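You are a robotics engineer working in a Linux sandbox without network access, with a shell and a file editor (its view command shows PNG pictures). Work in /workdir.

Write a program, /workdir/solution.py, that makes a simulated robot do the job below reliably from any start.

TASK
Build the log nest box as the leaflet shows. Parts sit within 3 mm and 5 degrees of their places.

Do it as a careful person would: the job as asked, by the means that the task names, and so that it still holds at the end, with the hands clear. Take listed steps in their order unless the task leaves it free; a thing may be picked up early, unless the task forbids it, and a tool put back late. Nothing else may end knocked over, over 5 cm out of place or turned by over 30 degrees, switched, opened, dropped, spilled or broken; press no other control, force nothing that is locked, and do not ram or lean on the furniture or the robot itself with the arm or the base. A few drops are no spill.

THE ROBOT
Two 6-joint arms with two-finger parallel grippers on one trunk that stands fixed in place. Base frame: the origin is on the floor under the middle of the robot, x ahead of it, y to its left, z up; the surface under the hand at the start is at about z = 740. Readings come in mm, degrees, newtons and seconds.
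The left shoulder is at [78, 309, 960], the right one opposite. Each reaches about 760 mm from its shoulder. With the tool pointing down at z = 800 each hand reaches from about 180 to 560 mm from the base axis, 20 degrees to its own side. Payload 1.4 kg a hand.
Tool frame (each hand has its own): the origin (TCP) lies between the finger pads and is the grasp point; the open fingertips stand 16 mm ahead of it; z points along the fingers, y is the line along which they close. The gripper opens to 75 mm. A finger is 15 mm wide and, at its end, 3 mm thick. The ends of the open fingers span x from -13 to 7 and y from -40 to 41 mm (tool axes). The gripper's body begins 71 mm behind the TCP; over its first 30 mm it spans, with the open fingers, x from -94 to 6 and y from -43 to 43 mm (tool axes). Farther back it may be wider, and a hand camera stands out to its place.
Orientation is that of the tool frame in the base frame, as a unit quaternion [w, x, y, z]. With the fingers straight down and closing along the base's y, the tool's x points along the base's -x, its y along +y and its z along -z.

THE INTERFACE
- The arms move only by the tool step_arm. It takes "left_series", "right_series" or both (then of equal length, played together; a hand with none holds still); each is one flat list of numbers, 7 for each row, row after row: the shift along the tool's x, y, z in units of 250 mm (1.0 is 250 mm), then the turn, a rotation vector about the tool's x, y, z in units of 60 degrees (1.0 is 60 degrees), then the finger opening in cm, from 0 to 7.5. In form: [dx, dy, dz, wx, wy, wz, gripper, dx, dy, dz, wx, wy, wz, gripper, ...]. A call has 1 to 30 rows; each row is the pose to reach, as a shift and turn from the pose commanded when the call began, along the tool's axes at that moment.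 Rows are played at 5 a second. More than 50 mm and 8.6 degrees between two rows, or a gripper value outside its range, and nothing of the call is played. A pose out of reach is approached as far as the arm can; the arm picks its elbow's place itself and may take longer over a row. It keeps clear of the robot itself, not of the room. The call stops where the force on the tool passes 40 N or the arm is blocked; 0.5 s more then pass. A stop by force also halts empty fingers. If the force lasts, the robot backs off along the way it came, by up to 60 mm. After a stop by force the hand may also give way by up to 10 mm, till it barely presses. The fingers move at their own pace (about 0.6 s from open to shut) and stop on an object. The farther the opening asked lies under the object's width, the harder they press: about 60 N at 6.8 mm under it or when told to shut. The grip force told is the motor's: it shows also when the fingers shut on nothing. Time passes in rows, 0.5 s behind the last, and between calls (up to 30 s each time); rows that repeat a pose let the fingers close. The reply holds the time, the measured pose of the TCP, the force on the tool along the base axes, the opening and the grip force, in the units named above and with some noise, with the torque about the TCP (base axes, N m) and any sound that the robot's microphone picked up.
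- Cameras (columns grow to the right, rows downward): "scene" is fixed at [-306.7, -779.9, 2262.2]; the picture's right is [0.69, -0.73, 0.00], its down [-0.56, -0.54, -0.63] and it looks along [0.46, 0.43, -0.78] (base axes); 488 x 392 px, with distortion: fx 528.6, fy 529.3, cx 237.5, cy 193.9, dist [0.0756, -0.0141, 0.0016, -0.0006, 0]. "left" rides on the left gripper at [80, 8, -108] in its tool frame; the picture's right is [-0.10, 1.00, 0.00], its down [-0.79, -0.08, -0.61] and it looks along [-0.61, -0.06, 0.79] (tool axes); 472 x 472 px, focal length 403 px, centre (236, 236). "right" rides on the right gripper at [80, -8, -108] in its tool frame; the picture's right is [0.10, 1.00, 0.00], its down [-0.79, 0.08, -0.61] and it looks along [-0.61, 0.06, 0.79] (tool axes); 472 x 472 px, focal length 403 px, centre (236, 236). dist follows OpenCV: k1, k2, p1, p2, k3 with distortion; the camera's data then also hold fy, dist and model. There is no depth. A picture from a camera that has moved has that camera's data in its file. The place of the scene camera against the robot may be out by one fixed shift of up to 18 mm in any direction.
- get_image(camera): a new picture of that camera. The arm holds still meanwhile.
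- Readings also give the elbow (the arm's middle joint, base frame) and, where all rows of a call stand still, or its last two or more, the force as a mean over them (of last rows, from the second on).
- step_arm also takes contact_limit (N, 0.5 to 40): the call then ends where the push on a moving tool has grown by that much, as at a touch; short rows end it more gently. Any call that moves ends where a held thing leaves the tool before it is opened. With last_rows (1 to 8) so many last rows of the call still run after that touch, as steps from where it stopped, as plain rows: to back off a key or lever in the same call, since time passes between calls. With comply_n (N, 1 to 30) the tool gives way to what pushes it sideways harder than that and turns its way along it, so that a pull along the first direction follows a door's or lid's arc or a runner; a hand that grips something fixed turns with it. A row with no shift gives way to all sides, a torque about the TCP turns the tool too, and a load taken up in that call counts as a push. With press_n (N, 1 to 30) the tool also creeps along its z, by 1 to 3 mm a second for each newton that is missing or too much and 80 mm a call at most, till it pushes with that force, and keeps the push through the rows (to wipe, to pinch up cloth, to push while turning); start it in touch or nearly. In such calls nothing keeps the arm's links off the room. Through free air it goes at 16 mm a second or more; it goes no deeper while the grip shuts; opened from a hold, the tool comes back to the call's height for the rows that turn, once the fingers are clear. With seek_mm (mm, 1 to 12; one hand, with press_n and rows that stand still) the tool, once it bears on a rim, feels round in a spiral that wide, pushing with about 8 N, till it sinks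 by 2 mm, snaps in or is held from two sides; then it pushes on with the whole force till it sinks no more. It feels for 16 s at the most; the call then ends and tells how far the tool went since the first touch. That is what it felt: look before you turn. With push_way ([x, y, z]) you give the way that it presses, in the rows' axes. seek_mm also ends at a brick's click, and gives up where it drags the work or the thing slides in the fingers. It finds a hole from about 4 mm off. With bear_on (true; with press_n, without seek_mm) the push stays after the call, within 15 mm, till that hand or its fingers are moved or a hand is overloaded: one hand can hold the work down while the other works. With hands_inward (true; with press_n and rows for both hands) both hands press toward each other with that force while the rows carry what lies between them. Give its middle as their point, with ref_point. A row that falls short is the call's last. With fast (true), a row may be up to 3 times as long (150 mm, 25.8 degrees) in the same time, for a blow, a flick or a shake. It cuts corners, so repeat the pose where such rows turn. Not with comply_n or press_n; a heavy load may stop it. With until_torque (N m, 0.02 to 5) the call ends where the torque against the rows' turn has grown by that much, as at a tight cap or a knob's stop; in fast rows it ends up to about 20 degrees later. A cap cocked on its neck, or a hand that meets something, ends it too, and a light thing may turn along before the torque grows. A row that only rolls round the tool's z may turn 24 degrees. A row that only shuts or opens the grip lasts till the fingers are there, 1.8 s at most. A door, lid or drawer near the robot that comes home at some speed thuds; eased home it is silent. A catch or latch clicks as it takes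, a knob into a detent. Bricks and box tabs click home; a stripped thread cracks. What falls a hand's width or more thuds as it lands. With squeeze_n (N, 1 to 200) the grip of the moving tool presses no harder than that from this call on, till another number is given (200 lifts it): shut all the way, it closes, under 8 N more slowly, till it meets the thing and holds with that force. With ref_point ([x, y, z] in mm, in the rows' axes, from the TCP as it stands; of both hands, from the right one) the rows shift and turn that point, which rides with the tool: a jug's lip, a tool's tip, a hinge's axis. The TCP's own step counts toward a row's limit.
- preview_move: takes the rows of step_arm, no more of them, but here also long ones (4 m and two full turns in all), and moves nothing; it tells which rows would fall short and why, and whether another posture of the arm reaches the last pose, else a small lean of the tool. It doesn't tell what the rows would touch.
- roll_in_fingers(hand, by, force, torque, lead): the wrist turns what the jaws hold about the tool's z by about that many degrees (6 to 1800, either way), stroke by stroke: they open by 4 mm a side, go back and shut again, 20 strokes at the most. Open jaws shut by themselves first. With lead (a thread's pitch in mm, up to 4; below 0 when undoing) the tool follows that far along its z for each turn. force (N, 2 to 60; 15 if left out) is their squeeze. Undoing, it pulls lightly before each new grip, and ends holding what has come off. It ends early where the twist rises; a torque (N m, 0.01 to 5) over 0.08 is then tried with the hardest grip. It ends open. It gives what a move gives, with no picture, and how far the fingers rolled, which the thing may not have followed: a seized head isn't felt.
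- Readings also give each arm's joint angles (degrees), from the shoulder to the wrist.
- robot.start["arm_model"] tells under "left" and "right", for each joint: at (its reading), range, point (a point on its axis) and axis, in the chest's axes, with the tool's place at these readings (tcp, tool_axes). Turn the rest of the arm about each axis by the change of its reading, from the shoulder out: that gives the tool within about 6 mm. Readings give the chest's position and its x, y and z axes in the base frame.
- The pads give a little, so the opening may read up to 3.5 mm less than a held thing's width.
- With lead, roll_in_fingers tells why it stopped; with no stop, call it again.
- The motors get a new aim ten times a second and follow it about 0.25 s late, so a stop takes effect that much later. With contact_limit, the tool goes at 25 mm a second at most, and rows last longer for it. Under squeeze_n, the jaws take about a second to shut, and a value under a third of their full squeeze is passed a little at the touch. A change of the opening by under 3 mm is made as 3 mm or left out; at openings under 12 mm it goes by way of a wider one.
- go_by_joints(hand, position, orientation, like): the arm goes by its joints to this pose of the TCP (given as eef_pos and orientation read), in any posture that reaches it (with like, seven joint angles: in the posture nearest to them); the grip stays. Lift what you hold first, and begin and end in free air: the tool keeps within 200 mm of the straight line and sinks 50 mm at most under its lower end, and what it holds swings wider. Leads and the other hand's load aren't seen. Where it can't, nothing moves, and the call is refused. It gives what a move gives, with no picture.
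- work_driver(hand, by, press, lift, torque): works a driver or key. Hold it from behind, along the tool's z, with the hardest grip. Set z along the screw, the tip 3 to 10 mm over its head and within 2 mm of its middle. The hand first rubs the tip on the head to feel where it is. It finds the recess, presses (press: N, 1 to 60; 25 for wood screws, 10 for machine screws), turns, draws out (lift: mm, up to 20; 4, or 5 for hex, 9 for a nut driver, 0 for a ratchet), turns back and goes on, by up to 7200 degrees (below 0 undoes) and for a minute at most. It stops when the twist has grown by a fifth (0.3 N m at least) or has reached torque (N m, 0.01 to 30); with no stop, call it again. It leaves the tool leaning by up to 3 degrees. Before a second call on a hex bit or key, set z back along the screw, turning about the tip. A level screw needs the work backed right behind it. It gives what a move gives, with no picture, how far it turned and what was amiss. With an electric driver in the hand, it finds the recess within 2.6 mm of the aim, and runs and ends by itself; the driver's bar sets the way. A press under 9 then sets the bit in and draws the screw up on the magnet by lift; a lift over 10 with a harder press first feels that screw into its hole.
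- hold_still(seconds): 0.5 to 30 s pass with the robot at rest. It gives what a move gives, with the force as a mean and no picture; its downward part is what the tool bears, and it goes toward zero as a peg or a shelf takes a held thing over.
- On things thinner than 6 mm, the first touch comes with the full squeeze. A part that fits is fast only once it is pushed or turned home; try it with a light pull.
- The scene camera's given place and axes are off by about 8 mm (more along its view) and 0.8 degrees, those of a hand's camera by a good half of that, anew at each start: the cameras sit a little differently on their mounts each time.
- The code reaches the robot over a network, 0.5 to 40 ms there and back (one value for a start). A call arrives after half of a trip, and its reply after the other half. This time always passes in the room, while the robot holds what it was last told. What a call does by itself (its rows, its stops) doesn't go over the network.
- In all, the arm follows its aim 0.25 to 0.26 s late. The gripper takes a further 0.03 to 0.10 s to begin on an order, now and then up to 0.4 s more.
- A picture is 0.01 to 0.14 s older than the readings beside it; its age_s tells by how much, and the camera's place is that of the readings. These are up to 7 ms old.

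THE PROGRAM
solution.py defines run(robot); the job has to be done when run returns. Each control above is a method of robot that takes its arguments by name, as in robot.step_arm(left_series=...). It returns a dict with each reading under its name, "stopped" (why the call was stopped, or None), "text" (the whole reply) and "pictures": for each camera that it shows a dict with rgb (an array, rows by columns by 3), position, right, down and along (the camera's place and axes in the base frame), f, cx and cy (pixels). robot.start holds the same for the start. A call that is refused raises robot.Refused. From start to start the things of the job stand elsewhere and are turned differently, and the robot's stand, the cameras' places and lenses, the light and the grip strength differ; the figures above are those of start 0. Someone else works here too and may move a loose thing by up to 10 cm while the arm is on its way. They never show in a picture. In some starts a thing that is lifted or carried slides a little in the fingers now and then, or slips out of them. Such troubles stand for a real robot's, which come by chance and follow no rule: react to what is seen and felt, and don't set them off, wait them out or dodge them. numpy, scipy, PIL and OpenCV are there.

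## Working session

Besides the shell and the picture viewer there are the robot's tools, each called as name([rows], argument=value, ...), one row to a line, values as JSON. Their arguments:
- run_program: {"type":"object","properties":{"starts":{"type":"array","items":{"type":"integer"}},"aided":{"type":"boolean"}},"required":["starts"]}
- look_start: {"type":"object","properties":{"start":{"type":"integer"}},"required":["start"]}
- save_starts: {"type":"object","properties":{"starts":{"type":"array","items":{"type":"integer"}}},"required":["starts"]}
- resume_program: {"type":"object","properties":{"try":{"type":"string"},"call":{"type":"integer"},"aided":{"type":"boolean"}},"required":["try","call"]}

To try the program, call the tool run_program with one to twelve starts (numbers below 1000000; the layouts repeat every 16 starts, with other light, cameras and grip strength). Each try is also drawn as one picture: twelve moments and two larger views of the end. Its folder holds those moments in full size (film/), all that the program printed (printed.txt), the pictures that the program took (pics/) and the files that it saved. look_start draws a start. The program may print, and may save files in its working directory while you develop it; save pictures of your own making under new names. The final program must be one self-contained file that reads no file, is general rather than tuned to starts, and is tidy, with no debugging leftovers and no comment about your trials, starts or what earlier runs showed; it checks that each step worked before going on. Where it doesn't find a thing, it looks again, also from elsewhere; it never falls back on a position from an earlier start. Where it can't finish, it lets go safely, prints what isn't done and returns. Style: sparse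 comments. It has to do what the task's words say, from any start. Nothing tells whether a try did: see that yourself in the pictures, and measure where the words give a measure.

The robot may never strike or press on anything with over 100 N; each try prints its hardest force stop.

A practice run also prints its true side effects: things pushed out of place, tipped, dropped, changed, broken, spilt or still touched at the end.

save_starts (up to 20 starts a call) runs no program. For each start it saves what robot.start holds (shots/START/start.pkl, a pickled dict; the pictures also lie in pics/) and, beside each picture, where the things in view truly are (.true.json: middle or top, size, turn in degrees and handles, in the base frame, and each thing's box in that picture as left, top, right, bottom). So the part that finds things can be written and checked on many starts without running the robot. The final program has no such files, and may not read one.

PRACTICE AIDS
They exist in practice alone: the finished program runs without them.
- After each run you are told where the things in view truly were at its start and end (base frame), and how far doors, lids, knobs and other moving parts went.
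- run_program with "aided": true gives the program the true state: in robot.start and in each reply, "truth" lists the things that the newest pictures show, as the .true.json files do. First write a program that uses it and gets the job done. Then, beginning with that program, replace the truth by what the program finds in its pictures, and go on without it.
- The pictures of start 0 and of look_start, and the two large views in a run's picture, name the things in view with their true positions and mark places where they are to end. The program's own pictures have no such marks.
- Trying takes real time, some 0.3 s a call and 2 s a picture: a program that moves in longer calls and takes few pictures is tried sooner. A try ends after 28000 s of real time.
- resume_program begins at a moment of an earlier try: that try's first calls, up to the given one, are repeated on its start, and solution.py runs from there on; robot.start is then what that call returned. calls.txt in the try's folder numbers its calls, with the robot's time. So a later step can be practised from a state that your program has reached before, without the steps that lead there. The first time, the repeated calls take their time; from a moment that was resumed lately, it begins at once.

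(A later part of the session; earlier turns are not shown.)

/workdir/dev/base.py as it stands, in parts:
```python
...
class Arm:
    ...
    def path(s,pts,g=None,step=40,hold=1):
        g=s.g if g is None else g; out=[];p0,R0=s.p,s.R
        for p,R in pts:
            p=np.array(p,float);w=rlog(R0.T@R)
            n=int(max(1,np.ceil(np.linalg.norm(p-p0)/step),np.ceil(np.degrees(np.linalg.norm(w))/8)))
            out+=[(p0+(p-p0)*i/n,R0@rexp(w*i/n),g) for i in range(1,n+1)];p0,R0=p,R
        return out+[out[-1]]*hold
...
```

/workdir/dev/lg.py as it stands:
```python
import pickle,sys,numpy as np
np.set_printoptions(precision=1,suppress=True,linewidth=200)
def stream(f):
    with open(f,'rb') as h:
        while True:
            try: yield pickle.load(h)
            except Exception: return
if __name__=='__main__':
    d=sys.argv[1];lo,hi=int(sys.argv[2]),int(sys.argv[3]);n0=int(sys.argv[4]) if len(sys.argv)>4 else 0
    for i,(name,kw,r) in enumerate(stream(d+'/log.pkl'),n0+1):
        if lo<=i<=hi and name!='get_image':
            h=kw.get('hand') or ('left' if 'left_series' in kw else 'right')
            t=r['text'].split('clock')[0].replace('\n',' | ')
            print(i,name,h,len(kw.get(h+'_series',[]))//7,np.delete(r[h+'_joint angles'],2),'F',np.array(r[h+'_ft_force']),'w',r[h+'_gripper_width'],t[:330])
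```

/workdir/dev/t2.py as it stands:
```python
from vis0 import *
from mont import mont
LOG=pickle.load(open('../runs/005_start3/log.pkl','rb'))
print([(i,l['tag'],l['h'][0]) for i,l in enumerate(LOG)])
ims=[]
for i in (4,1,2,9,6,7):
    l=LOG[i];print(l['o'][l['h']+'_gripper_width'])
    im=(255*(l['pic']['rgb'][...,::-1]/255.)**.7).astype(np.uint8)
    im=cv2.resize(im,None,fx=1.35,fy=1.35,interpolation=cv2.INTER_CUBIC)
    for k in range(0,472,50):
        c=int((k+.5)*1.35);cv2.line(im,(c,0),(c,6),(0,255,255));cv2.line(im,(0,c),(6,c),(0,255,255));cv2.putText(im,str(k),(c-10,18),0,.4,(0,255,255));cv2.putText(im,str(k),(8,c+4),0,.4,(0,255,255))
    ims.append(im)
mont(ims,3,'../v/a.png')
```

View /workdir/v/a.png

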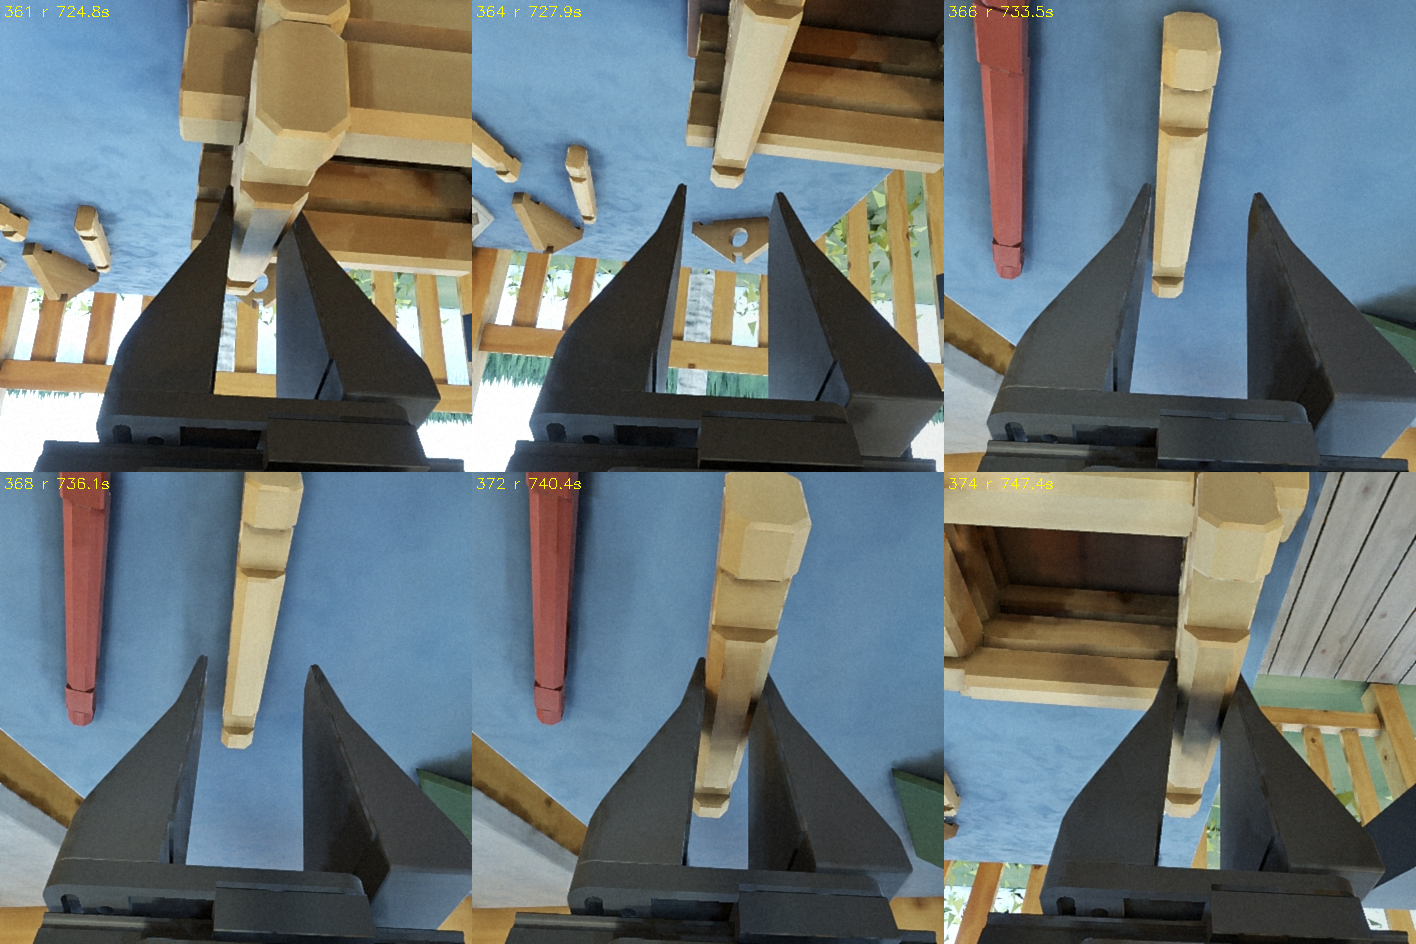

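```bash
cd /workdir; cat src/d_hand.py
```

```text
# ---------------------------------------------------------------- arms

FRICTION = np.array([0.25, 0.8, 0.45, 0.35, 0.3, 0.4])


def lattice(xs, ys, zs, step=17):
    """Points on the surface of a box."""
    points = box(*(np.linspace(a, b, int((b - a) / step) + 2) for a, b in (xs, ys, zs)))
    return points[((points == points.min(0)) | (points == points.max(0))).any(1)]


FINGER_POINTS = np.array([(x, y, z) for z, back, thick in ((16, -6, 3), (6, -13, 4.5), (-4, -22, 6), (-14, -31, 8),
                                                           (-28, -43, 14), (-43, -56, 20), (-60, -68, 25))
                          for x in np.linspace(back, 6.5, 2 - back // 20) for y in (0, thick)])
BODY_PIECES = (lattice((-94, 10), (-46, 46), (-101, -66)), lattice((-85, 5), (-42, 42), (-190, -120), 35),
               lattice((70, 108), (-26, 26), (-136, -98)))
BODY_POINTS = np.vstack(BODY_PIECES)
HAND_SHAPES = [Shape([(OTHER, points)]) for points in (FINGER_POINTS, FINGER_POINTS * [1, -1, 1], *BODY_PIECES)]


def hand_points(opening):
    finger = FINGER_POINTS + [0, opening / 2, 0]
    return np.vstack([finger, finger * [1, -1, 1], BODY_POINTS])


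HAND_CORNERS = Shape([(OTHER, hand_points(75))]).corners


def hand_bodies(tool, opening):
    """A gripper as (shape, pose) bodies."""
    return [(shape, tool @ shift(y=s * opening / 2)) for shape, s in zip(HAND_SHAPES, (1, -1, 0, 0, 0))]


def between(a, b, step=12):
    """Poses along the straight way from a to b, without a."""
    twist = to_twist(inv(a) @ b)
    n = int(max(norm(twist[:3]) / step, norm(twist[3:]) * 3 / step)) + 1
    return [a @ from_twist(twist * (i + 1) / n) for i in range(n)]


def polar(side, bearing, radius, height, pitch=0):
    return pose(None, axis_of(side) * [1, 1, 0]) @ turn("z", bearing * side) @ shift(radius, 0, height) @ turn("y", -pitch) @ DOWN


class Stopped(Exception):
    """A move did not run to its end."""


class Hand:
    """An arm with its gripper and camera. Poses given to it are true poses, not read ones."""

    def __init__(self, robot, name, world):
        self.robot, self.name, self.side, self.world = robot, name, SIDE[name], world
        self.camera, self.held, self.view, self.other = Camera(self.side), None, None, None
        self.aim, self.grip, self.sag, self.joints = None, 75.0, np.array([0, 0.15, 0.12, 0, 0, 0]), None
        self.adrift = True
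        self.home = inverse(self.side, polar(self.side, 22, 215, 1000))
        self.read(robot.start)

    def read(self, reply):
        self.reading = pose(Rotation.from_quat(np.roll(reply[self.name + "_orientation"], -1)).as_matrix(),
                            reply[self.name + "_eef_pos"])
        self.opening, joints = reply[self.name + "_gripper_width"], inverse(self.side, self.reading)
        if np.isnan(joints).any():
            joints = np.delete(reply[self.name + "_joint angles"], 2)
        if self.joints is not None:
            self.world.travelled(self.side, np.abs(joints - self.joints).sum())
        self.joints = joints
        self.aim = joints if self.aim is None else self.aim
        self.lag = np.clip((self.aim + self.sag - joints) / FRICTION, -1, 1)

    def error(self, q, lag):
        return from_twist(error_terms(self.side, q, lag) @ self.world.errors[self.side])

    @property
    def pose(self):
        return self.reading @ self.error(self.joints, self.lag)

    @property
    def parked(self):
        return np.abs(self.joints - self.home).max() < 5

    def pose_at(self, q):
        return forward(self.side, q) @ self.error(q, np.zeros(6))

    def solve(self, tool, near=None):
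        """Joint readings that put the tool truly at a pose; NaN where there are none."""
        q = inverse(self.side, tool) if near is None else near
        if np.isnan(q).any():
            q = inverse(self.side, shift(*(axis_of(self.side) - tool[:3, 3]) * 0.05) @ tool)
        for _ in range(2):
            if not np.isnan(q).any():
                q = inverse(self.side, tool @ inv(self.error(q, np.zeros(6))))
        return q

    def jump(self, q):
        """An absolute move, after which the commanded pose is known exactly."""
        q = np.clip(q, JOINT_MIN - 1.5, JOINT_MAX + 1.5)
        m = forward(self.side, q)
        reply = self.robot.go_by_joints(hand=self.name, position=m[:3, 3].tolist(), like=np.insert(q, 2, 0).tolist(),
                                        orientation=np.roll(Rotation.from_matrix(m[:3, :3]).as_quat(), 1).tolist())
        self.aim, self.adrift = q, bool(reply["stopped"])
        self.read(reply)

    def play(self, path, grip=None, pace=1.0, **options):
        """Run through joint commands, adding rows where the steps are too long."""
        self.grip = self.grip if grip is None else grip
        rows, last = [], self.aim
        for q in np.clip(np.reshape(path, (-1, 6)), JOINT_MIN - 2, JOINT_MAX + 2):
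            for n in itertools.count(1):
                steps = [last + (q - last) * i / n for i in range(n + 1)]
                poses = [forward(self.side, s) for s in steps]
                moves = [to_twist(inv(a) @ b) for a, b in zip(poses, poses[1:])]
                if all(norm(t[:3]) < 48 * pace and norm(t[3:]) < 8.3 * pace for t in moves):
                    break
            rows, last = rows + steps[1:], q
        for i in range(0, len(rows), 30):
            back, chunk = inv(forward(self.side, self.aim)), rows[i:i + 30]
            series = [[*to_twist(back @ forward(self.side, q)) / np.repeat([250, 60], 3), self.grip / 10] for q in chunk]
            reply = self.robot.step_arm(**{self.name + "_series": np.ravel(series).tolist()}, **options)
            amiss = reply["stopped"] or "out of reach" in reply["text"]
            self.aim, self.adrift = chunk[-1], self.adrift or bool(amiss)
            self.read(reply)
            note('SHORT', reply["text"][reply["text"].find("out of reach"):][:160]) if amiss else 0  #D
            if reply["stopped"] or amiss and np.abs(self.joints - self.aim).max() > 1.5:
                self.aim = self.joints
            if reply["stopped"]:
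                raise Stopped(reply["stopped"])

    def dither(self, q, size=2.1, rows=7):
        """A fading shiver that leaves each joint in the middle of its friction band."""
        swings = np.linspace(size, 1.0, rows) * (-1) ** np.arange(rows)
        return [q - self.sag + FRICTION * [1, 1, -1, 1, 1, 1] * s for s in swings] + [q - self.sag]

    def settle(self, path, grip=None, pace=1.0):
        self.play([q - self.sag for q in path] + self.dither(path[-1]), grip, pace)
        miss = self.joints - path[-1]
        if np.abs(miss).max() < 2 and not self.adrift:
            self.sag = self.sag + miss - 0.75 * np.clip(miss, -0.3, 0.3)

    def line(self, goal, step=12, start=None):
        """Joint path of a straight move, as far as it is within reach."""
        path, q = [], self.joints
        for m in between(self.pose if start is None else start, goal, step):
            q = self.solve(m, q)
            if joint_room(q) < -3:
                break
            path.append(q)
        return path

    def leading(self, path, least=0.12):
        """Commands that lead a slow path by the joints' friction."""
        steps = np.diff([self.joints, *path], axis=0)
        return list(path - self.sag + FRICTION * np.clip(steps / least, -1, 1)) if path else []

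    def glide(self, goal, step=12, grip=None):
        self.play(self.leading(self.line(goal, step)), grip)

    def fingers(self, grip, **options):
        self.play([self.aim], grip, **options)

    def snap(self):
        return self.robot.get_image(camera=self.name)["pictures"][self.name]

    def look(self, picture=None):
        self.view = View(picture or self.snap(), self.camera, self.opening)
        if not self.other.parked:
            self.view.hidden |= self.other.covers(self.view, self.pose @ self.camera.mount)
        self.world.observe(self, self.view)
        self.view.maps = {}

    def covers(self, view, eye):
        """The pixels of another camera's picture that this gripper and wrist cover."""
        return grow(view.outline([(shape, inv(eye) @ m) for shape, m in hand_bodies(self.pose, self.opening)]), 5)
```

```bash
cd /workdir; cat src/c_world.py
```

```text
# ---------------------------------------------------------------- the world model

WOBBLE = np.array([1.6, 1.6, 1.6, 0.3, 0.3, 0.3])
ARM_SPREAD = np.r_[WOBBLE, [3, 3, 3, 0.5, 0.5, 0.5], [2, 2, 2, 0.4, 0.4, 0.4],
                   np.repeat([1.3, 0.6, 0.6, 0.3, 0.3], 6), [0.05] * 6, [0.4] * 3]
ASKEW = np.diag([2, 3, 3, 8, 4, 2.0]) ** 2
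BACKLASH = np.array([0.18, 0.05, 0.02, 0, 0.08, 0.03])
CELL, GRID_ORIGIN, GRID_SIZE = 10.0, np.array([50.0, -900]), (95, 180)


def error_terms(side, q, lag):
    """Twists of the tool that make up the gap between its read pose and its true one."""
    *joints, tool = chain(side, q)
    rates, base = jacobian(side, q), adjoint(inv(tool) @ pose(None, axis_of(side)))
    waves = [np.ones(6), np.sin(q * RAD), np.cos(q * RAD), np.sin(2 * q * RAD), np.cos(2 * q * RAD), lag]
    load = [(joints[5][:3, 3] + 90 * tool[:3, 2] - j[:3, 3]) @ joints[0][:3, 0] / 300 for j in joints[1:4]]
    return np.hstack([np.eye(6), base, np.eye(6), *(rates * w for w in waves), rates[:, 1:4] * load])


def depth_in(cells):
    return np.minimum(cv2.distanceTransform(np.uint8(cells), cv2.DIST_L2, 5), 99) * CELL


def flat_spread(m, mm, degrees):
    """Covariance, in a part's own axes, of its sliding and turning on the table."""
    axes = np.kron(np.eye(2), m[:3, :3].T)
    return axes @ np.diag(np.array([mm, mm, 0.02, 0.02, 0.02, degrees]) ** 2) @ axes.T


class Part:
    """Its parent is None on the table, else the floor that it is built on or the hand that holds it."""

    def __init__(self, kind, local, roll=0):
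        self.kind, self.shape, self.local, self.roll = kind, SHAPES[kind], local, roll
        self.parent, self.seat, self.hole, self.tries, self.likely = None, None, np.zeros(2), 0, False
        self.seen, self.quality, self.play, self.shunned, self.handy = 0, 0.0, None, [], False

    @property
    def pose(self):
        return self.local if self.parent is None else self.parent.pose @ self.local

    @property
    def middle(self):
        return apply(self.pose, self.shape.centre)

    @property
    def rest(self):
        return resting(self.kind, self.roll)

    @property
    def grasps(self):
        return GRASPS[self.kind, self.roll]

    @property
    def propped(self):
        """Whether it lies on or against other parts, where it does not belong."""
        return not self.seat and not isinstance(self.parent, Hand) and self.middle[2] - TABLE > apply(self.rest, self.shape.centre)[2] + 5

    def laid(self, m):
        """The pose on the table under a pose."""
        return on_table(*apply(m, self.shape.centre)[:2], heading(m)) @ self.rest


class World:
    """A Kalman filter over the errors of both arms and the poses of all parts."""

    def __init__(self):
        self.parts, self.leads, self.upset = [], [], False
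        self.errors = {side: np.r_[np.zeros(48), -BACKLASH, 0.15, 0.05, 0.05] for side in SIDE.values()}
        self.covariance = np.diag(np.tile(ARM_SPREAD, 2) ** 2)
        self.cells = GRID_ORIGIN + CELL * (np.indices(GRID_SIZE).transpose(1, 2, 0) + 0.5)
        self.blue, self.foreign, self.searched, self.inland, self.leaflet = np.zeros((5, *GRID_SIZE))

    def arm_slots(self, side):
        return np.arange(len(ARM_SPREAD)) + len(ARM_SPREAD) * (side < 0)

    def slots(self, part):
        return 2 * len(ARM_SPREAD) + 6 * self.parts.index(part) + np.arange(6)

    def link_of(self, part, hand):
        """How the filter's state moves a part in the eyes of a hand's camera, leaving out that hand's own error."""
        link, holder = np.zeros((6, len(self.covariance))), part.parent
        link[np.arange(6), self.slots(part)] = 1
        if holder is not hand and isinstance(holder, Hand):
            link[:, self.arm_slots(holder.side)] = adjoint(inv(part.local)) @ error_terms(holder.side, holder.joints, holder.lag)
        return link

    def spread_of(self, part, hand=None):
        link = self.link_of(part, hand)
        return link @ self.covariance @ link.T

    def loosen(self, part, covariance):
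        self.covariance[np.ix_(*[self.slots(part)] * 2)] += covariance

    def put(self, part, parent, local, covariance, play=None):
        if part not in self.parts:
            self.parts.append(part)
            self.covariance = np.pad(self.covariance, (0, 6))
        part.parent, part.local, part.play = parent, local, play
        self.covariance[self.slots(part)] = self.covariance[:, self.slots(part)] = 0
        self.loosen(part, covariance)

    def lose(self, part):
        self.searched[norm(self.cells - part.middle[:2]) < 200] = 0
        self.covariance = np.delete(np.delete(self.covariance, self.slots(part), 0), self.slots(part), 1)
        self.parts.remove(part)
        if part.seat:
            part.seat.part = None
        self.upset = True

    def travelled(self, side, degrees):
        """The unexplained share of an arm's error fades as the arm moves on."""
        kept, i = np.exp(-degrees / 40), self.arm_slots(side)[:6]
        self.errors[side][:6] *= kept
        self.covariance[i] *= kept
        self.covariance[:, i] *= kept
        self.covariance[i, i] += (1 - kept ** 2) * WOBBLE ** 2

    def loose(self, kind=None):
        return [p for p in self.parts if p.parent is None and kind in (None, p.kind)]

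    def carries(self, part):
        return any(p.parent is part for p in self.parts)

    def missing(self):
        return [kind for kind, n in KIT.items() if sum(p.kind == kind for p in self.parts) < n]

    def open_leads(self, tries):
        """Unsure sightings on the table that may be missing parts and are worth another look."""
        near = grow(self.inland > 0, 2)
        return [p for p in self.leads if p.tries < tries and near[self.cell_of(p.middle)] and self.missing()]

    def observe(self, hand, view):
        """Fit a picture from a hand's camera, update what it shows and add what is new in it."""
        for part in self.loose():
            self.loosen(part, flat_spread(part.local, 0.15, 0.08))
        self.fit(hand, view)
        self.find_new(hand, view)

    def tool_spread(self, hand):
        terms = error_terms(hand.side, hand.joints, hand.lag)
        return terms @ self.covariance[np.ix_(*[self.arm_slots(hand.side)] * 2)] @ terms.T

    def fit(self, hand, view, new=None, new_pose=None):
        """Update the filter from the edges of all parts in sight, or from those of one new part."""
        tool, mount = hand.pose, hand.camera.mount
        view.eye = tool @ mount
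        parts = [p for p in self.parts if self.in_sight(view, p) or p is new]
        floor = next((p.parent for p in parts if isinstance(p.parent, Part)), None)
        parts += [floor] * (floor is not None and floor not in parts)
        local = {p: new_pose if p is new else p.local for p in parts}
        held = np.array([p.parent is hand for p in parts])

        def bodies():
            frames = {None: inv(tool @ mount), hand: inv(mount)}
            if floor:
                frames[floor] = frames[None] @ local[floor]
            return [(p.shape, (frames[p.parent] if p.parent in frames else frames[None] @ p.parent.pose) @ local[p]) for p in parts]

        def visible():
            return view.edges(bodies(), [parts.index(new)] if new else range(len(parts)))

        for part in () if new else self.parts:
            part.seen = 0
        if not parts:
            return
        edges = visible()
        if not new:
            sure = ~held & [p.play is None and np.trace(self.spread_of(p)[:3, :3]) < 9 or p is floor for p in parts]
            fixed = edges[(sure if sure[edges.body].sum() > 60 else ~held)[edges.body]]
            if len(fixed) > 15:
                tool = tool @ self.locate(hand, view, fixed)
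                edges = visible()
            placed = bodies()
            for part in parts:
                if part.parent is None and not self.recheck(view, part, parts, placed, edges, local):
                    if not self.carries(part):
                        self.lose(part)
                        return self.fit(hand, view)
                elif part.play is not None:
                    b = parts.index(part)
                    local[part] = local[part] @ self.follow(hand, view, part, edges[edges.body == b], placed[b][1])
            edges = visible()
        if len(edges) < 10:
            return

        placed, size = bodies(), 6 + 6 * len(parts)
        motion, link = np.zeros((len(edges), 2, size)), np.zeros((size, len(self.covariance)))
        link[:6, self.arm_slots(hand.side)] = error_terms(hand.side, hand.joints, hand.lag)
        motion[:, :, :6] = -view.motion(edges.points, inv(mount)) * ~held[edges.body, None, None]
        for b, part in enumerate(parts):
            link[6 + 6 * b:12 + 6 * b] = self.link_of(part, hand)
            moves = np.array([p is part or p.parent is part for p in parts])[edges.body]
            motion[moves, :, 6 + 6 * b:12 + 6 * b] = view.motion(edges.points[moves], placed[b][1])
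        start = np.r_[to_twist(inv(hand.pose) @ tool), *(to_twist(inv(p.local) @ local[p]) for p in parts)]
        edges.uv = edges.uv - motion @ start
        shared = self.covariance @ link.T
        spread = link @ shared + np.diag(np.r_[0.2 * WOBBLE, np.zeros(size - 6)] ** 2)
        x, information, pull = view.refine(edges, motion, spread, start)
        for b, part in enumerate(parts):
            mine = edges.body == b
            if mine.any():
                part.seen, part.quality = mine.sum(), edges.good[mine].mean()
        quality = edges.good[edges.border].mean() if edges.border.any() else 0
        view.quality = view.quality if new else quality
        strays = [p for p in parts if p.parent is None and p.seen > 35 and p.quality < 0.4 and not self.carries(p)]
        if strays and not new:
            self.lose(min(strays, key=lambda p: p.quality))
            return self.fit(hand, view)
        if quality > 0.5:
            view.eye = hand.pose @ from_twist(x[:6]) @ mount
            gain = shared @ np.linalg.inv(np.eye(size) + information @ spread)
            self.correct(gain @ pull, gain @ information @ shared.T)

    def locate(self, hand, view, edges):
        """The shift of the tool that fits the edges of things at rest; where none does, it is sought farther off."""
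        motion, spread = -view.motion(edges.points, inv(hand.camera.mount)), self.tool_spread(hand) + np.diag((0.7 * WOBBLE) ** 2)
        twist, score = view.lock(edges, motion, spread, view.search(edges, motion, spread), 15)
        if score < 0.35 and (np.bincount(edges.body) > 20).sum() > 2:
            wider = np.diag((8 * WOBBLE) ** 2)
            other, better = view.lock(edges, motion, wider, view.search(edges, motion, wider, 1000), 15)
            note('locate %.2f %.2f' % (score, better), other)  #D
            if better > score + 0.15:
                self.covariance[np.ix_(*[self.arm_slots(hand.side)[:6]] * 2)] += wider
                twist = other
        return from_twist(twist)

    def correct(self, change, certainty):
        for side in SIDE.values():
            self.errors[side] += change[self.arm_slots(side)]
        for part in self.parts:
            part.local = part.local @ from_twist(change[self.slots(part)])
        self.covariance -= (certainty + certainty.T) / 2

    @staticmethod
    def in_sight(view, part):
        points = apply(inv(view.eye) @ part.pose, part.shape.skin[::4])
        return ((points[:, 2] > 10) & (points[:, 2] < 750) & (np.abs(view.pixels(points) - view.middle) < 265).all(1)).any()

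    def recheck(self, view, part, parts, placed, edges, local):
        """Search for a part near where it is believed to be; False if it is not there."""
        b = parts.index(part)
        rides = np.array([p is part or p.parent is part for p in parts])
        mine = edges[rides[edges.body]]
        if len(mine) < 12:
            return True
        motion, spread = view.motion(mine.points, placed[b][1]), self.spread_of(part)

        def agreement(twist):
            values = view.agreement(mine, motion @ twist)
            own = np.isin(mine.owner, np.flatnonzero(rides)) & ~np.isnan(values)
            beside = ~own & mine.border[:, None] & ~np.isnan(values)
            return min((values[own].sum() + 4) / (own.sum() + 4), 0.2 + (values[beside].sum() + 8) / (beside.sum() + 8))

        twist = np.zeros(6)
        if np.sqrt(np.trace(spread[:3, :3])) > 2.5:
            twist = view.search(mine, motion, spread, 250)
        if agreement(twist) < 0.72:
            wider = flat_spread(part.local, 9, 5)
            other = view.search(mine, motion, spread + wider, 250)
            if agreement(other) > max(0.78, agreement(twist) + 0.1):
                self.loosen(part, wider)
                twist = other
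            elif agreement(twist) < 0.55:
                return False
        if twist.any():
            twist = view.lock(mine, motion, self.spread_of(part), twist, 6)[0]
        local[part] = local[part] @ from_twist(twist)
        return True

    def follow(self, hand, view, part, edges, at):
        """The shift of a held or newly built part, which may have slipped within its play."""
        if len(edges) < 20:
            return np.eye(4)
        motion, spread = view.motion(edges.points, at), self.spread_of(part, hand)
        twist, stayed = view.lock(edges, motion, spread, reach=int(np.clip(5 * np.sqrt(np.trace(spread[:3, :3])), 9, 24)))
        other, slipped = view.lock(edges, motion, spread + part.play, reach=30)
        note('follow', part.kind, '%.2f %.2f' % (stayed, slipped), twist, other) if slipped > stayed + 0.03 else 0  #D
        if slipped > stayed + 0.05:
            self.loosen(part, part.play / 4 + np.outer(other, other))
        return from_twist(other if slipped > stayed + 0.05 else twist)

    def bodies(self, view):
        return [(p.shape, inv(view.eye) @ p.pose) for p in self.parts if self.in_sight(view, p)]

    def find_new(self, hand, view):
        """Explain the pixels of a part's colour that no known part covers."""
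        bodies = self.bodies(view)
        covered = grow(view.outline(bodies), 4) | view.hidden
        plate = covered & ~grow(view.outline(bodies, BROWN), 4) & ~view.hidden & self.upset & bool(self.missing())
        covered &= ~(plate & (view.colour == WOOD))
        blue = cv2.erode(((view.colour == BLUE) & ~view.hidden).astype(np.uint8), np.ones((7, 7), np.uint8))
        table = np.zeros_like(blue)
        if blue.any():
            cv2.fillConvexPoly(table, cv2.convexHull(cv2.findNonZero(blue)), 1)
        todo = (view.colour != BLUE) & (view.colour != OTHER) & ~covered & grow(table, 6)
        for _ in range(12):
            count, labels, stats, _ = cv2.connectedComponentsWithStats(opened(todo, 5, 5))
            if count < 2 or stats[1:, 4].max() < 350:
                break
            blob = labels == 1 + stats[1:, 4].argmax()
            found = self.identify(hand, view, blob, todo, covered) if (grow(blob, 8) & (plate & covered | (blue > 0))).sum() > 30 else None
            if not found:
                todo &= ~blob
                continue
            part, seen_at, sure = found
            taken = grow(view.outline([(part.shape, inv(view.eye) @ seen_at)]), 4)
            todo &= ~(taken if (taken & blob).sum() > 150 else blob)
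            same = [p for p in self.leads if norm(p.middle - part.middle) < 30]
            again = part.likely and part.kind in self.missing() and any(
                p.likely and (p.kind, p.roll) == (part.kind, part.roll) and self.overlap(part, p) > 0.2 for p in same)
            if (sure or again) and all(self.overlap(part, p) < 0.15 for p in self.parts):
                self.put(part, None, part.local, flat_spread(part.local, 40, 10) + part.propped * ASKEW)
                self.fit(hand, view, part, seen_at)
                covered |= taken
            elif part.likely or not any(p.likely for p in same):
                part.tries = max([p.tries for p in same], default=0)
                self.leads = [p for p in self.leads if p not in same] + [part]
        self.leads = [p for p in self.leads if not self.disproved(view, p)]
        self.note_table(view, covered)
        for part in self.loose("gable"):
            self.note_hole(view, part)

    def disproved(self, view, lead):
        """Whether the place of an unsure sighting is bare, or taken by a known part."""
        points = apply(inv(view.eye) @ lead.pose, lead.shape.inner)
        bare = view.shows(view.pixels(points)) & (view.lookup(view.colour, view.pixels(points)) == BLUE) & (points[:, 2] > 30)
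        return bare.mean() > 0.6 or any(p.shape.distance(apply(inv(p.pose), lead.middle)) < 10 for p in self.parts)

    @staticmethod
    def overlap(a, b):
        return (b.shape.distance(apply(inv(b.pose) @ a.pose, a.shape.inner)) < -1).mean()

    def identify(self, hand, view, blob, todo, covered):
        """The part that best explains a blob, its pose as seen, and whether enough of it shows to be sure."""
        share, eye = np.bincount(view.colour[blob], minlength=6) / blob.sum(), view.eye
        kinds = (["long", "short", "gable"] * int(share[WOOD] > 0.3) + ["floor"] * int(share[BROWN] > 0.25)
                 + ["ridge"] * int(share[RED] > 0.3) + ["roof"] * int(share[GREEN] > 0.1))
        fresh = AGREEMENT[:, view.colour] * todo
        fresh[:, covered] = 0.45
        around = np.where(covered, 0.5, view.colour == BLUE)
        seeds = view.rays(np.argwhere(blob)[RNG.integers(blob.sum(), size=900), ::-1]) @ eye[:3, :3].T
        bodies, tool_spread, results = self.bodies(view), self.tool_spread(hand), []
        for propped, kind, roll in [(p, kind, roll) for p in (False, True) for kind in kinds for roll in ROLLS[kind]]:
            if (KIT[kind] == 1 or propped) and kind not in self.missing() or (roll or propped) and not self.upset:
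                continue
            if propped and (len(ROLLS[kind]) == 1 or any(r[1].likely and not r[1].propped for r in results)):
                continue
            shape, rest = SHAPES[kind], resting(kind, roll)
            height = TABLE + apply(rest, shape.centre)[2] * 1.3 + propped * RNG.uniform(0, 125, (len(seeds), 1))
            spots = eye[:2, 3] + seeds[:, :2] * (height - eye[2, 3]) / np.minimum(seeds[:, 2:], -0.2)
            if np.median(norm(spots - eye[:2, 3])) > 520:
                continue
            m = self.guess(view, shape, rest, spots, fresh, around, self.relief() if propped else None)
            if propped and not Part(kind, m, roll).propped:
                continue
            carry = adjoint(inv(m) @ hand.pose)
            score, seen_at, likely, whole = self.judge(view, bodies, kind, m, carry @ tool_spread @ carry.T + propped * ASKEW)
            ray = seen_at[:3, 3] - eye[:3, 3]
            x, y, _ = eye[:3, 3] + ray * (m[2, 3] - eye[2, 3]) / ray[2]
            flat = shift(x, y, m[2, 3]) @ turn("z", heading(seen_at)) @ pose(rest[:3, :3])
            results.append((score, Part(kind, seen_at if propped else flat, roll), seen_at, whole))
            results[-1][1].likely = likely
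        results.sort(key=lambda r: -r[0])
        if not results or results[0][0] <= 0:
            return None
        score, part, seen_at, whole = results[0]
        return part, seen_at, whole and all(r[0] < 0.85 * score or not (r[3] or part.kind == "gable") for r in results[1:])

    def relief(self):
        """The height of the known parts over the table, on a grid four times as fine as the map's."""
        heights = np.zeros(np.multiply(GRID_SIZE, 4), np.float32)
        pieces = [apply(p.pose, corners) for p in self.parts if not isinstance(p.parent, Hand) for _, corners, _ in p.shape.pieces]
        for corners in sorted(pieces, key=lambda c: c[:, 2].max()):
            outline = cv2.convexHull(np.int32((corners[:, 1::-1] - GRID_ORIGIN[::-1]) * 4 / CELL))
            cv2.fillConvexPoly(heights, outline, corners[:, 2].max() - TABLE)
        return cv2.dilate(heights, np.ones((3, 3), np.uint8))

    @staticmethod
    def lying(places, length, relief):
        """Poses of a rod at some (x, y, yaw) places: on the table, or resting on a relief at both sides of its middle."""
        (height, slope), yaw = np.zeros((2, len(places))), places[:, 2] * RAD
        for _ in range(0 if relief is None else 2):
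            along = np.linspace(-0.5, 0.5, 30) * length / np.hypot(1, slope)[:, None]
            xy = places[:, None, :2] + along[..., None] * np.c_[np.cos(yaw), np.sin(yaw)][:, None]
            under = relief[tuple(np.clip((xy - GRID_ORIGIN) * 4 / CELL, 0, np.subtract(relief.shape, 1)).astype(int).T)].T
            slopes = (under[:, None, 15:] - under[:, :15, None]) / (along[:, None, 15:] - along[:, :15, None])
            middles = (under[:, :15, None] - slopes * along[:, :15, None]).reshape(len(yaw), -1)
            best = np.arange(len(yaw)), middles.argmax(1)
            height, slope = middles[best], np.clip(slopes.reshape(len(yaw), -1)[best], -1.5, 1.5)
        return poses_of(Rotation.from_euler("ZY", np.c_[yaw, -np.arctan(slope)]), np.c_[places[:, :2], TABLE + height])

    def guess(self, view, shape, rest, spots, fresh, around, relief):
        points, n = apply(rest, np.vstack([shape.inner, shape.outer])), len(shape.inner)
        tries = np.c_[spots + RNG.normal(size=spots.shape) * shape.size[1] / 5, RNG.uniform(0, 360, len(spots))]
        if relief is not None:
            tries = np.vstack([tries + np.c_[k * np.cos(tries[:, 2] * RAD), k * np.sin(tries[:, 2] * RAD), 0 * spots[:, 0]] for k in (0, 35, 65)])
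        for spread in (1, 0.6, 0.3, 0) if relief is None else (1, 1, 0.6, 0.4, 0.2, 0):
            poses = self.lying(tries, shape.size[0], relief)
            at = np.clip(view.pixels(swept(inv(view.eye) @ poses, points)) + 0.5, 0, view.last).astype(int)
            score = (fresh[shape.inner_colour, at[:, :n, 1], at[:, :n, 0]].mean(1)
                     + 0.5 * around[at[:, n:, 1], at[:, n:, 0]].mean(1))
            top = np.repeat(np.argsort(-score)[:8], 35)
            along, aside, yaw = (RNG.normal(size=(len(top), 3)) * [22, 4 + shape.size[1] / 12, 6] * spread).T
            along[::35] = aside[::35] = yaw[::35] = 0
            c, s = poses[top, 1, 1], -poses[top, 0, 1]
            tries = tries[top] + np.c_[along * c - aside * s, along * s + aside * c, yaw]
        return poses[top[0]] @ rest

    @staticmethod
    def judge(view, bodies, kind, m, doubt):
        """Fit a guessed part to the picture; gives a score, the pose, and whether it is likely and is sure."""
        shape, back, guessed = SHAPES[kind], inv(view.eye), m
        spread = flat_spread(m, 6, 3) + doubt + np.diag([5, 0, 0, 0, 0, 0.0]) ** 2
        for stage in range(2):
            edges = view.edges(bodies + [(shape, back @ m)], [len(bodies)], 4)
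            if edges.border.sum() < 15:
                return 0, m, False, False
            motion = view.motion(edges.points, back @ m)
            twist = view.search(edges, motion, spread, 150) if stage == 0 else to_twist(inv(guessed) @ m)
            edges.uv = edges.uv - stage * motion @ twist
            twist = view.refine(edges, motion, spread, twist)[0]
            m = guessed @ from_twist(twist)
        agreement, good, border = view.agreement(edges, motion @ twist), edges.good, edges.border
        own = np.nanmean(np.r_[agreement[edges.owner == len(bodies)], 0])
        beside = np.nanmean(np.r_[agreement[edges.owner != len(bodies)], 0])
        score = (good[border].sum() - 2 * (~good[border]).sum()) + 0.5 * (good[~border].sum() - (~good[~border]).sum())
        if kind in ("floor", "roof", "gable"):
            eye = inv(back @ m)[:3, 3]
            side_on = abs(eye[1]) > 0.2 * norm(eye) and view.contains(view.pixels(apply(back @ m, shape.skin))).mean() > 0.9
            ends = (good[border].sum() > 50 and min((good & (edges.lengthwise == w)).sum() for w in (True, False)) > 8
                    and (side_on or kind != "gable"))
        else:
            tips = [border & ~edges.lengthwise & (s * edges.local[:, 0] > shape.size[0] / 2 - 2) for s in (-1, 1)]
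            ends = all((good & (agreement > 0.45).all(1))[tip].sum() >= max(2, 0.5 * tip.sum()) for tip in tips)
        likely = ends and own > 0.8 and beside > 0.55 and good[border].mean() > 0.72 and good[border].sum() > 30
        whole = likely and beside > 0.72 and good[border].mean() > 0.78 and good[border].sum() > 35
        'DBG' in globals() and DBG.append((kind, own, beside, good[border].sum(), good[border].mean(), good[~border].mean() if (~border).any() else 0, score, ends))  #D
        return (max(score, 1) if own > 0.7 and beside > 0.55 else 0), m, likely, whole

    def note_table(self, view, covered):
        """Map the table: how far each cell lies from its edge, and how deep in the leaflet that stands at its back."""
        points = apply(inv(view.eye), np.dstack([self.cells, np.full(GRID_SIZE, TABLE)]))
        uv = view.pixels(points)
        shown = view.shows(uv) & (points[..., 2] > 30) & (points[..., 2] < 600)
        covered, blue = view.lookup(covered, uv), view.lookup(view.colour, uv) == BLUE
        self.searched += shown * np.where(covered, 0.35, 1) * np.where(points[..., 2] < 450, 1, 0.5)
        self.blue += (shown & ~covered) * np.where(blue, 1, -0.5)
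        self.foreign = np.where(shown & ~covered, np.where(blue, 0, self.foreign + 1), self.foreign)
        count, labels, stats, _ = cv2.connectedComponentsWithStats(opened(self.blue > 0, 3, 3))
        top = np.zeros(GRID_SIZE, np.uint8)
        if count > 1:
            cv2.fillConvexPoly(top, cv2.convexHull(cv2.findNonZero(np.uint8(labels == 1 + stats[1:, 4].argmax()))), 1)
        back = (self.cells[..., 0] > 580) & (np.abs(self.cells[..., 1]) < 650) & ~self.footprints((p.shape, p.pose) for p in self.parts)
        broad = opened(((self.foreign > 0) | (self.blue == 0)) & back, 7, 29)
        self.inland, self.leaflet = depth_in(top), depth_in(broad) - depth_in(1 - broad)

    def clear_of_leaflet(self, points, margin):
        return (self.leaflet[self.cell_of(points)] < 0.25 * (points[..., 2] - TABLE) - margin).all(-1)

    def footprints(self, bodies):
        taken = np.zeros(GRID_SIZE, np.uint8)
        for shape, m in bodies:
            corners = (apply(m, shape.corners)[:, 1::-1] - GRID_ORIGIN[::-1]) / CELL - 0.5
            cv2.fillConvexPoly(taken, cv2.convexHull((corners * 16).astype(np.int32)), 1, shift=4)
        return taken > 0

    def cell_of(self, points):
        index = np.clip((points[..., :2] - GRID_ORIGIN) / CELL, 0, np.array(GRID_SIZE) - 1).astype(int)
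        return index[..., 0], index[..., 1]

    def note_hole(self, view, gable):
        """Gather evidence of the entrance hole: edges round its rim on the face that shows."""
        m = inv(view.eye) @ gable.pose
        eye = inv(m)[:3, 3] - [0, 0, 29]
        angle = np.arange(24) * 15 * RAD
        rim = [apply(m, np.c_[r * np.cos(angle), np.full(24, 9 * np.sign(eye[1])), 29 + r * np.sin(angle)]) for r in (14, 15)]
        uv = view.pixels(rim[0])
        shown = view.shows(uv) & (np.abs(view.cast(uv, self.bodies(view))[0] - rim[0][:, 2]) < 3)
        facing = abs(eye[1]) / norm(eye)
        if shown.sum() >= 16 and facing > 0.25:
            normal = view.pixels(rim[1]) - uv
            level = np.log(view.profiles(uv, normal / norm(normal)[:, None], 3).clip(0) + 20)[shown]
            weight = facing * 300 / norm(eye)
            gable.hole += weight * np.array([np.median(norm(level[:, 4:] - level[:, :-4]).max(1)), 1])
```

```bash
cd /workdir; cat dev/vw.py | head -50; cat dev/pre.py | head -40; python3 - <<'E'
import sys;sys.path.insert(0,'/workdir/dev')
from vw import *
for i,(name,kw,o) in enumerate(stream('runs/021_start112/log.pkl')):
    if 362<=i+1<=365:
        print(i+1,name,{k:(np.round(np.reshape(v,(-1,7)),3)[:9] if 'series' in k else v) for k,v in kw.items()},o.get('right_eef_pos'),o.get('right_orientation'),o.get('right_joint angles'),[{k:v for k,v in p.items() if k!='rgb'} for p in o.get('pictures',{}).values()])
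    if i>366:break
E
```

```text
# python3 dev/vw.py run cols scale call call ... [crop=x0,y0,x1,y1] [raw]
import sys;sys.path.insert(0,'/workdir/dev')
from lib import *
from lg import stream
def load(d):
    V={v[0]:v for v in stream(d+'/views.pkl')}
    n0=int(open(d+'/notes.txt').read().split('resume ')[1].split()[0]) if 'resume ' in open(d+'/notes.txt').read(400) else 0
    L={i:e for i,e in enumerate((e for e in stream(d+'/log.pkl') if not isinstance(e[2],str)),n0+1)}
    return V,L
def mkview(V,L,n):
    _,h,eye,q,parts=V[n][:5];pic=dict(L[n][2]['pictures'][h]);pic['rgb']=cv2.imdecode(pic['rgb'],1)
    k=max(i for i in L if i<n and h+'_gripper_width' in L[i][2]) if any(i<n for i in L) else None
    cam=Camera(SIDE[h]);v=View(pic,cam,L[k][2][h+'_gripper_width'] if k else 75);v.eye=eye
    w=World();w.parts=[Part(k,m,f) for k,m,f,_,_ in parts]
    return v,w,q,h
if __name__=='__main__':
    d,cols,sc=sys.argv[1],int(sys.argv[2]),float(sys.argv[3]);V,L=load(d);ims=[];crop=None;raw='raw' in sys.argv;both='both' in sys.argv
    for a in sys.argv[4:]:
        if a.startswith('crop='): crop=[int(int(x)*sc) for x in a[5:].split(',')]
    for a in sys.argv[4:]:
        if not a[0].isdigit(): continue
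        lo,hi=map(int,(a.split('-')*2)[:2] if '-' in a else (a,a))
        for n in [n for n in V if lo<=n<=hi]:
            v,w,q,h=mkview(V,L,n)
            for r in ([True,False] if both else [raw]):
                im=overlay(v,World() if r else w,v.eye,sc)
                if crop: im=np.ascontiguousarray(im[crop[1]:crop[3],crop[0]:crop[2]])
                cv2.putText(im,'%d %s q%.2f'%(n,h[0],q),(5,18),0,.55,(0,255,255),2);ims.append(im)
    mont(ims,cols,'/workdir/v/a.png')
# re-run single looks: python3 dev/pre.py run calls.. [show] [cols=4] [sc=1]
import sys;sys.path.insert(0,'/workdir/dev')
from lib import *
import lib,zlib,io
Camera.cast=property(lambda s:s.__dict__['cast'] if 'cast' in s.__dict__ else s.cast_sum/s.cast_weight,lambda s,v:s.__dict__.__setitem__('cast',v))
class U(pickle.Unpickler):
    def persistent_load(s,i): return None if i=='robot' else SHAPES[i[6:]] if i.startswith('shape:') else getattr(lib,i[6:])
def pre(d,n):
    h,pic=U(io.BytesIO(zlib.decompress(open('%s/pre/%04d.z'%(d,n),'rb').read()))).load();pic['rgb']=cv2.imdecode(pic['rgb'],1)
    w=h.world;stale='inland' not in w.__dict__;w.__dict__={**World().__dict__,**w.__dict__}
    if stale:
        v=View(pic,h.camera,h.opening);v.eye=h.pose@h.camera.mount;w.note_table(v,np.ones(v.colour.shape,bool))
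    for p in w.parts+w.leads:
        old='play' not in p.__dict__;p.__dict__={**Part(p.kind,p.local,90*p.__dict__.get('fallen',0)).__dict__,**p.__dict__}
        if old and p.parent is h: p.play=np.diag([5,.3,4,1,5,.7])**2
        if old and isinstance(p.parent,Part) and p.seat is None: p.play=np.diag([4,4,6,6,3,2.])**2
    return h,pic
def calls(d,args):
    N=sorted(int(f[:4]) for f in os.listdir(d+'/pre'))
    for a in args:
        if a[0].isdigit():
            lo,hi=map(int,(a.split('-')*2)[:2] if '-' in a else (a,a));yield from (n for n in N if lo<=n<=hi)
if __name__=='__main__':
    d=sys.argv[1];ims=[];opt=dict(a.split('=') for a in sys.argv if '=' in a)
    for n in calls(d,sys.argv[2:]):
        h,pic=pre(d,n);w=h.world;lib.note=lambda *a:print('   ',*a);P={p:p.local for p in w.parts};t0=h.pose;t=time.time()
        h.look(pic);v=h.view
        print(n,'t %.1f q %.2f'%(time.time()-t,v.quality),'tool',to_twist(inv(t0)@h.pose).round(1),*['%s %s q%.2f'%(p.kind,to_twist(inv(P[p])@p.local).round(1),p.quality) for p in w.parts if p in P and p.play is not None],
              *['+%s%s'%(p.kind,p.middle[:2].round()) for p in w.parts if p not in P],*['-%s%s'%(p.kind,p.middle[:2].round()) for p in P if p not in w.parts])
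        ims.append(overlay(v,w,v.eye,float(opt.get('sc',1)),'%d q%.2f'%(n,v.quality)))
    mont(ims,int(opt.get('cols',4)),'/workdir/v/a.png')
362 step_arm {'right_series': array([[0. , 0. , 0. , 0. , 0. , 0. , 3.1]])} [513.2, 6.4, 846.1] [-0.189, 0.69, -0.669, -0.2] [29.3, 61.0, 0.0, 44.2, 59.2, 61.8, -58.4] []
363 step_arm {'right_series': array([[-0. , -0. , -0.1,  0. , -0. , -0. ,  3.1],
       [-0. ,  0. , -0.1, -0. ,  0. , -0. ,  3.1],
       [-0.1,  0. , -0.1, -0. ,  0. , -0. ,  3.1],
       [-0.1,  0. , -0.2, -0. ,  0. , -0. ,  3.1]])} [513.1, 5.9, 896.4] [-0.186, 0.689, -0.671, -0.201] [29.2, 64.8, 0.0, 25.2, 74.6, 61.8, -58.4] []
364 get_image {'camera': 'right'} None None None [{'position': array([ 526.4, -118.2,  946.2]), 'right': array([-1. , -0.1, -0. ]), 'down': array([-0.1,  0.3,  0.9]), 'along': array([-0.1,  0.9, -0.3]), 'f': 402.7, 'cx': 236.0, 'cy': 236.0, 'age_s': 0.034}]
365 step_arm {'right_series': array([[ 0.1, -0.1, -0.1,  0. ,  0. ,  0.1,  3.6],
       [ 0.3, -0.1, -0.1,  0.1,  0.1,  0.2,  3.6],
       [ 0.4, -0.1, -0.2,  0.1,  0.1,  0.4,  3.6],
       [ 0.5, -0.2, -0.2,  0.2,  0.1,  0.5,  3.6],
       [ 0.7, -0.2, -0.3,  0.2,  0.1,  0.6,  3.6],
       [ 0.8, -0.1, -0.3,  0.3,  0.1,  0.7,  3.6],
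       [ 0.9, -0.1, -0.4,  0.3,  0.1,  0.8,  3.6],
       [ 1.1, -0.1, -0.4,  0.4,  0.2,  1. ,  3.6],
       [ 1.2, -0. , -0.5,  0.4,  0.2,  1.1,  3.6]])} [436.5, -442.1, 800.6] [0.105, 0.143, 0.984, -0.008] [-20.9, 36.6, 0.0, 97.4, 34.0, 88.3, -4.2] []
```

```bash
cd /workdir; grep -n "def \|^class " src/e_plan.py; sed -n '/def raised/,/def [a-z_]*(self, hand, part/p' src/e_plan.py | head -120; cat dev/ck.py; cat /tmp/t2.py
```

```text
3:class Seat:
6:    def __init__(self, name, kind, local, below=(), holed=None):
11:def make_seats(front):
29:class Grasps:
41:    def __init__(self, kind, roll):
45:        def lowest(m, gap):
48:        def tool(pitch, tilt):
89:class Plan:
92:    def __init__(self, hand, part, grasps, index):
98:def clearance(points, bodies):
108:def clear_of_trunk(side, tools):
116:class Planner:
117:    def __init__(self, world, hands):
121:    def obstacles(self, *ignored):
125:    def reaches(hand, tools, room):
133:    def can_work(self, hand, tool, away, opening, bodies, room, daring=0):
144:    def takes(self, hand, part, bodies=None, at=None, allowed=True):
160:    def can_seat(self, hand, kind, tool, bodies, room):
163:    def seating_grasps(self, hand, kind, goal, bodies, room):
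172:    def transfer(self, part, goal, bodies):
184:    def meeting(self, giver, part, hold, margin):
213:    def giving_grasps(self, hand, part):
220:    def room_round(self, part, poses, keep_out=()):
228:    def spots(self, part, keep_out=()):
236:    def parking(self, part, holds, wish, keep_out):
250:    def place_for(self, hand, wish, keep_out):
261:    def route(self, hand, goal):
271:        def room_at(poses):
291:    def raised(hand, q, height):
308:class Wish:
311:    def __init__(self, planner, part, grasps, bodies):
314:    def promising(self, spots):
321:    def holds(self, at):
    def raised(hand, q, height):
        """Joint stops that lift the tool to a height, drawing it in where the reach demands."""
        tool, stops = hand.pose_at(q), []
        while tool[2, 3] < height - 3:
            rise, inward = min(35, height - tool[2, 3]), (axis_of(hand.side) - tool[:3, 3])[:2]
            for draw, lean in itertools.product((0, 12, 25, 45), (0, 8, -8)):
                higher = shift(*inward / norm(inward) * draw, rise) @ tool @ turn("y", lean)
                q = hand.solve(higher)
                if joint_room(q) > 0:
                    break
            else:
                break
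            tool = higher
            stops.append(q)
        return stops


class Wish:
    """That a part should lie where a hand can take it, past some bodies, with one of the grasps marked for that hand."""

    def __init__(self, planner, part, grasps, bodies):
        self.planner, self.part, self.grasps, self.bodies = planner, part, grasps, bodies

    def promising(self, spots):
        fine = np.zeros(len(spots), bool)
        for hand, allowed in self.grasps.items():
            for tool in self.part.grasps.tool[allowed][:4]:
                fine |= joint_room(inverse(hand.side, spots @ tool)) > 10
        return fine

    def holds(self, at):
        return any(next(self.planner.takes(hand, self.part, self.bodies, at, allowed), None) for hand, allowed in self.grasps.items())


import sys;sys.path.insert(0,'/workdir/dev')
from pre import *
def ck(d,n):
    b,st=U(open('%s/ck_%04d.pkl'%(d,n),'rb')).load()
    for s in b.seats: s.__dict__={**Seat(s.name,s.kind,s.local).__dict__,**s.__dict__}
    return b
import sys;sys.path.insert(0,'/workdir/dev')
from ck import *
import time
b=ck('runs/017_start36',319);b.dropped=None;b.planner.daring=0
w=b.world
print([(p.kind,p.middle.round()) for p in w.loose()], [s.name for s in b.seats if s.part is None][:1])
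log=max(w.loose('long'),key=lambda p:p.middle[0])
b.slide=lambda plan:('slide',plan.hand.name,int(plan.tilt),plan.opening,plan.goal[:2,3].round())
for x,y,yaw in [(730,70,88),(739,70,88),(745,70,88),(755,70,88),(770,70,88),(785,70,88),(739,70,80),(739,70,100),(739,70,60),(739,70,120),(739,30,88)]:
  for roll in (90,0):
    log.roll=roll;log.local=on_table(x,y,yaw)@log.rest;log.shunned=[]
    t=time.time();print(x,y,yaw,roll,b.draw_near(log),'%.1f'%(time.time()-t))
```

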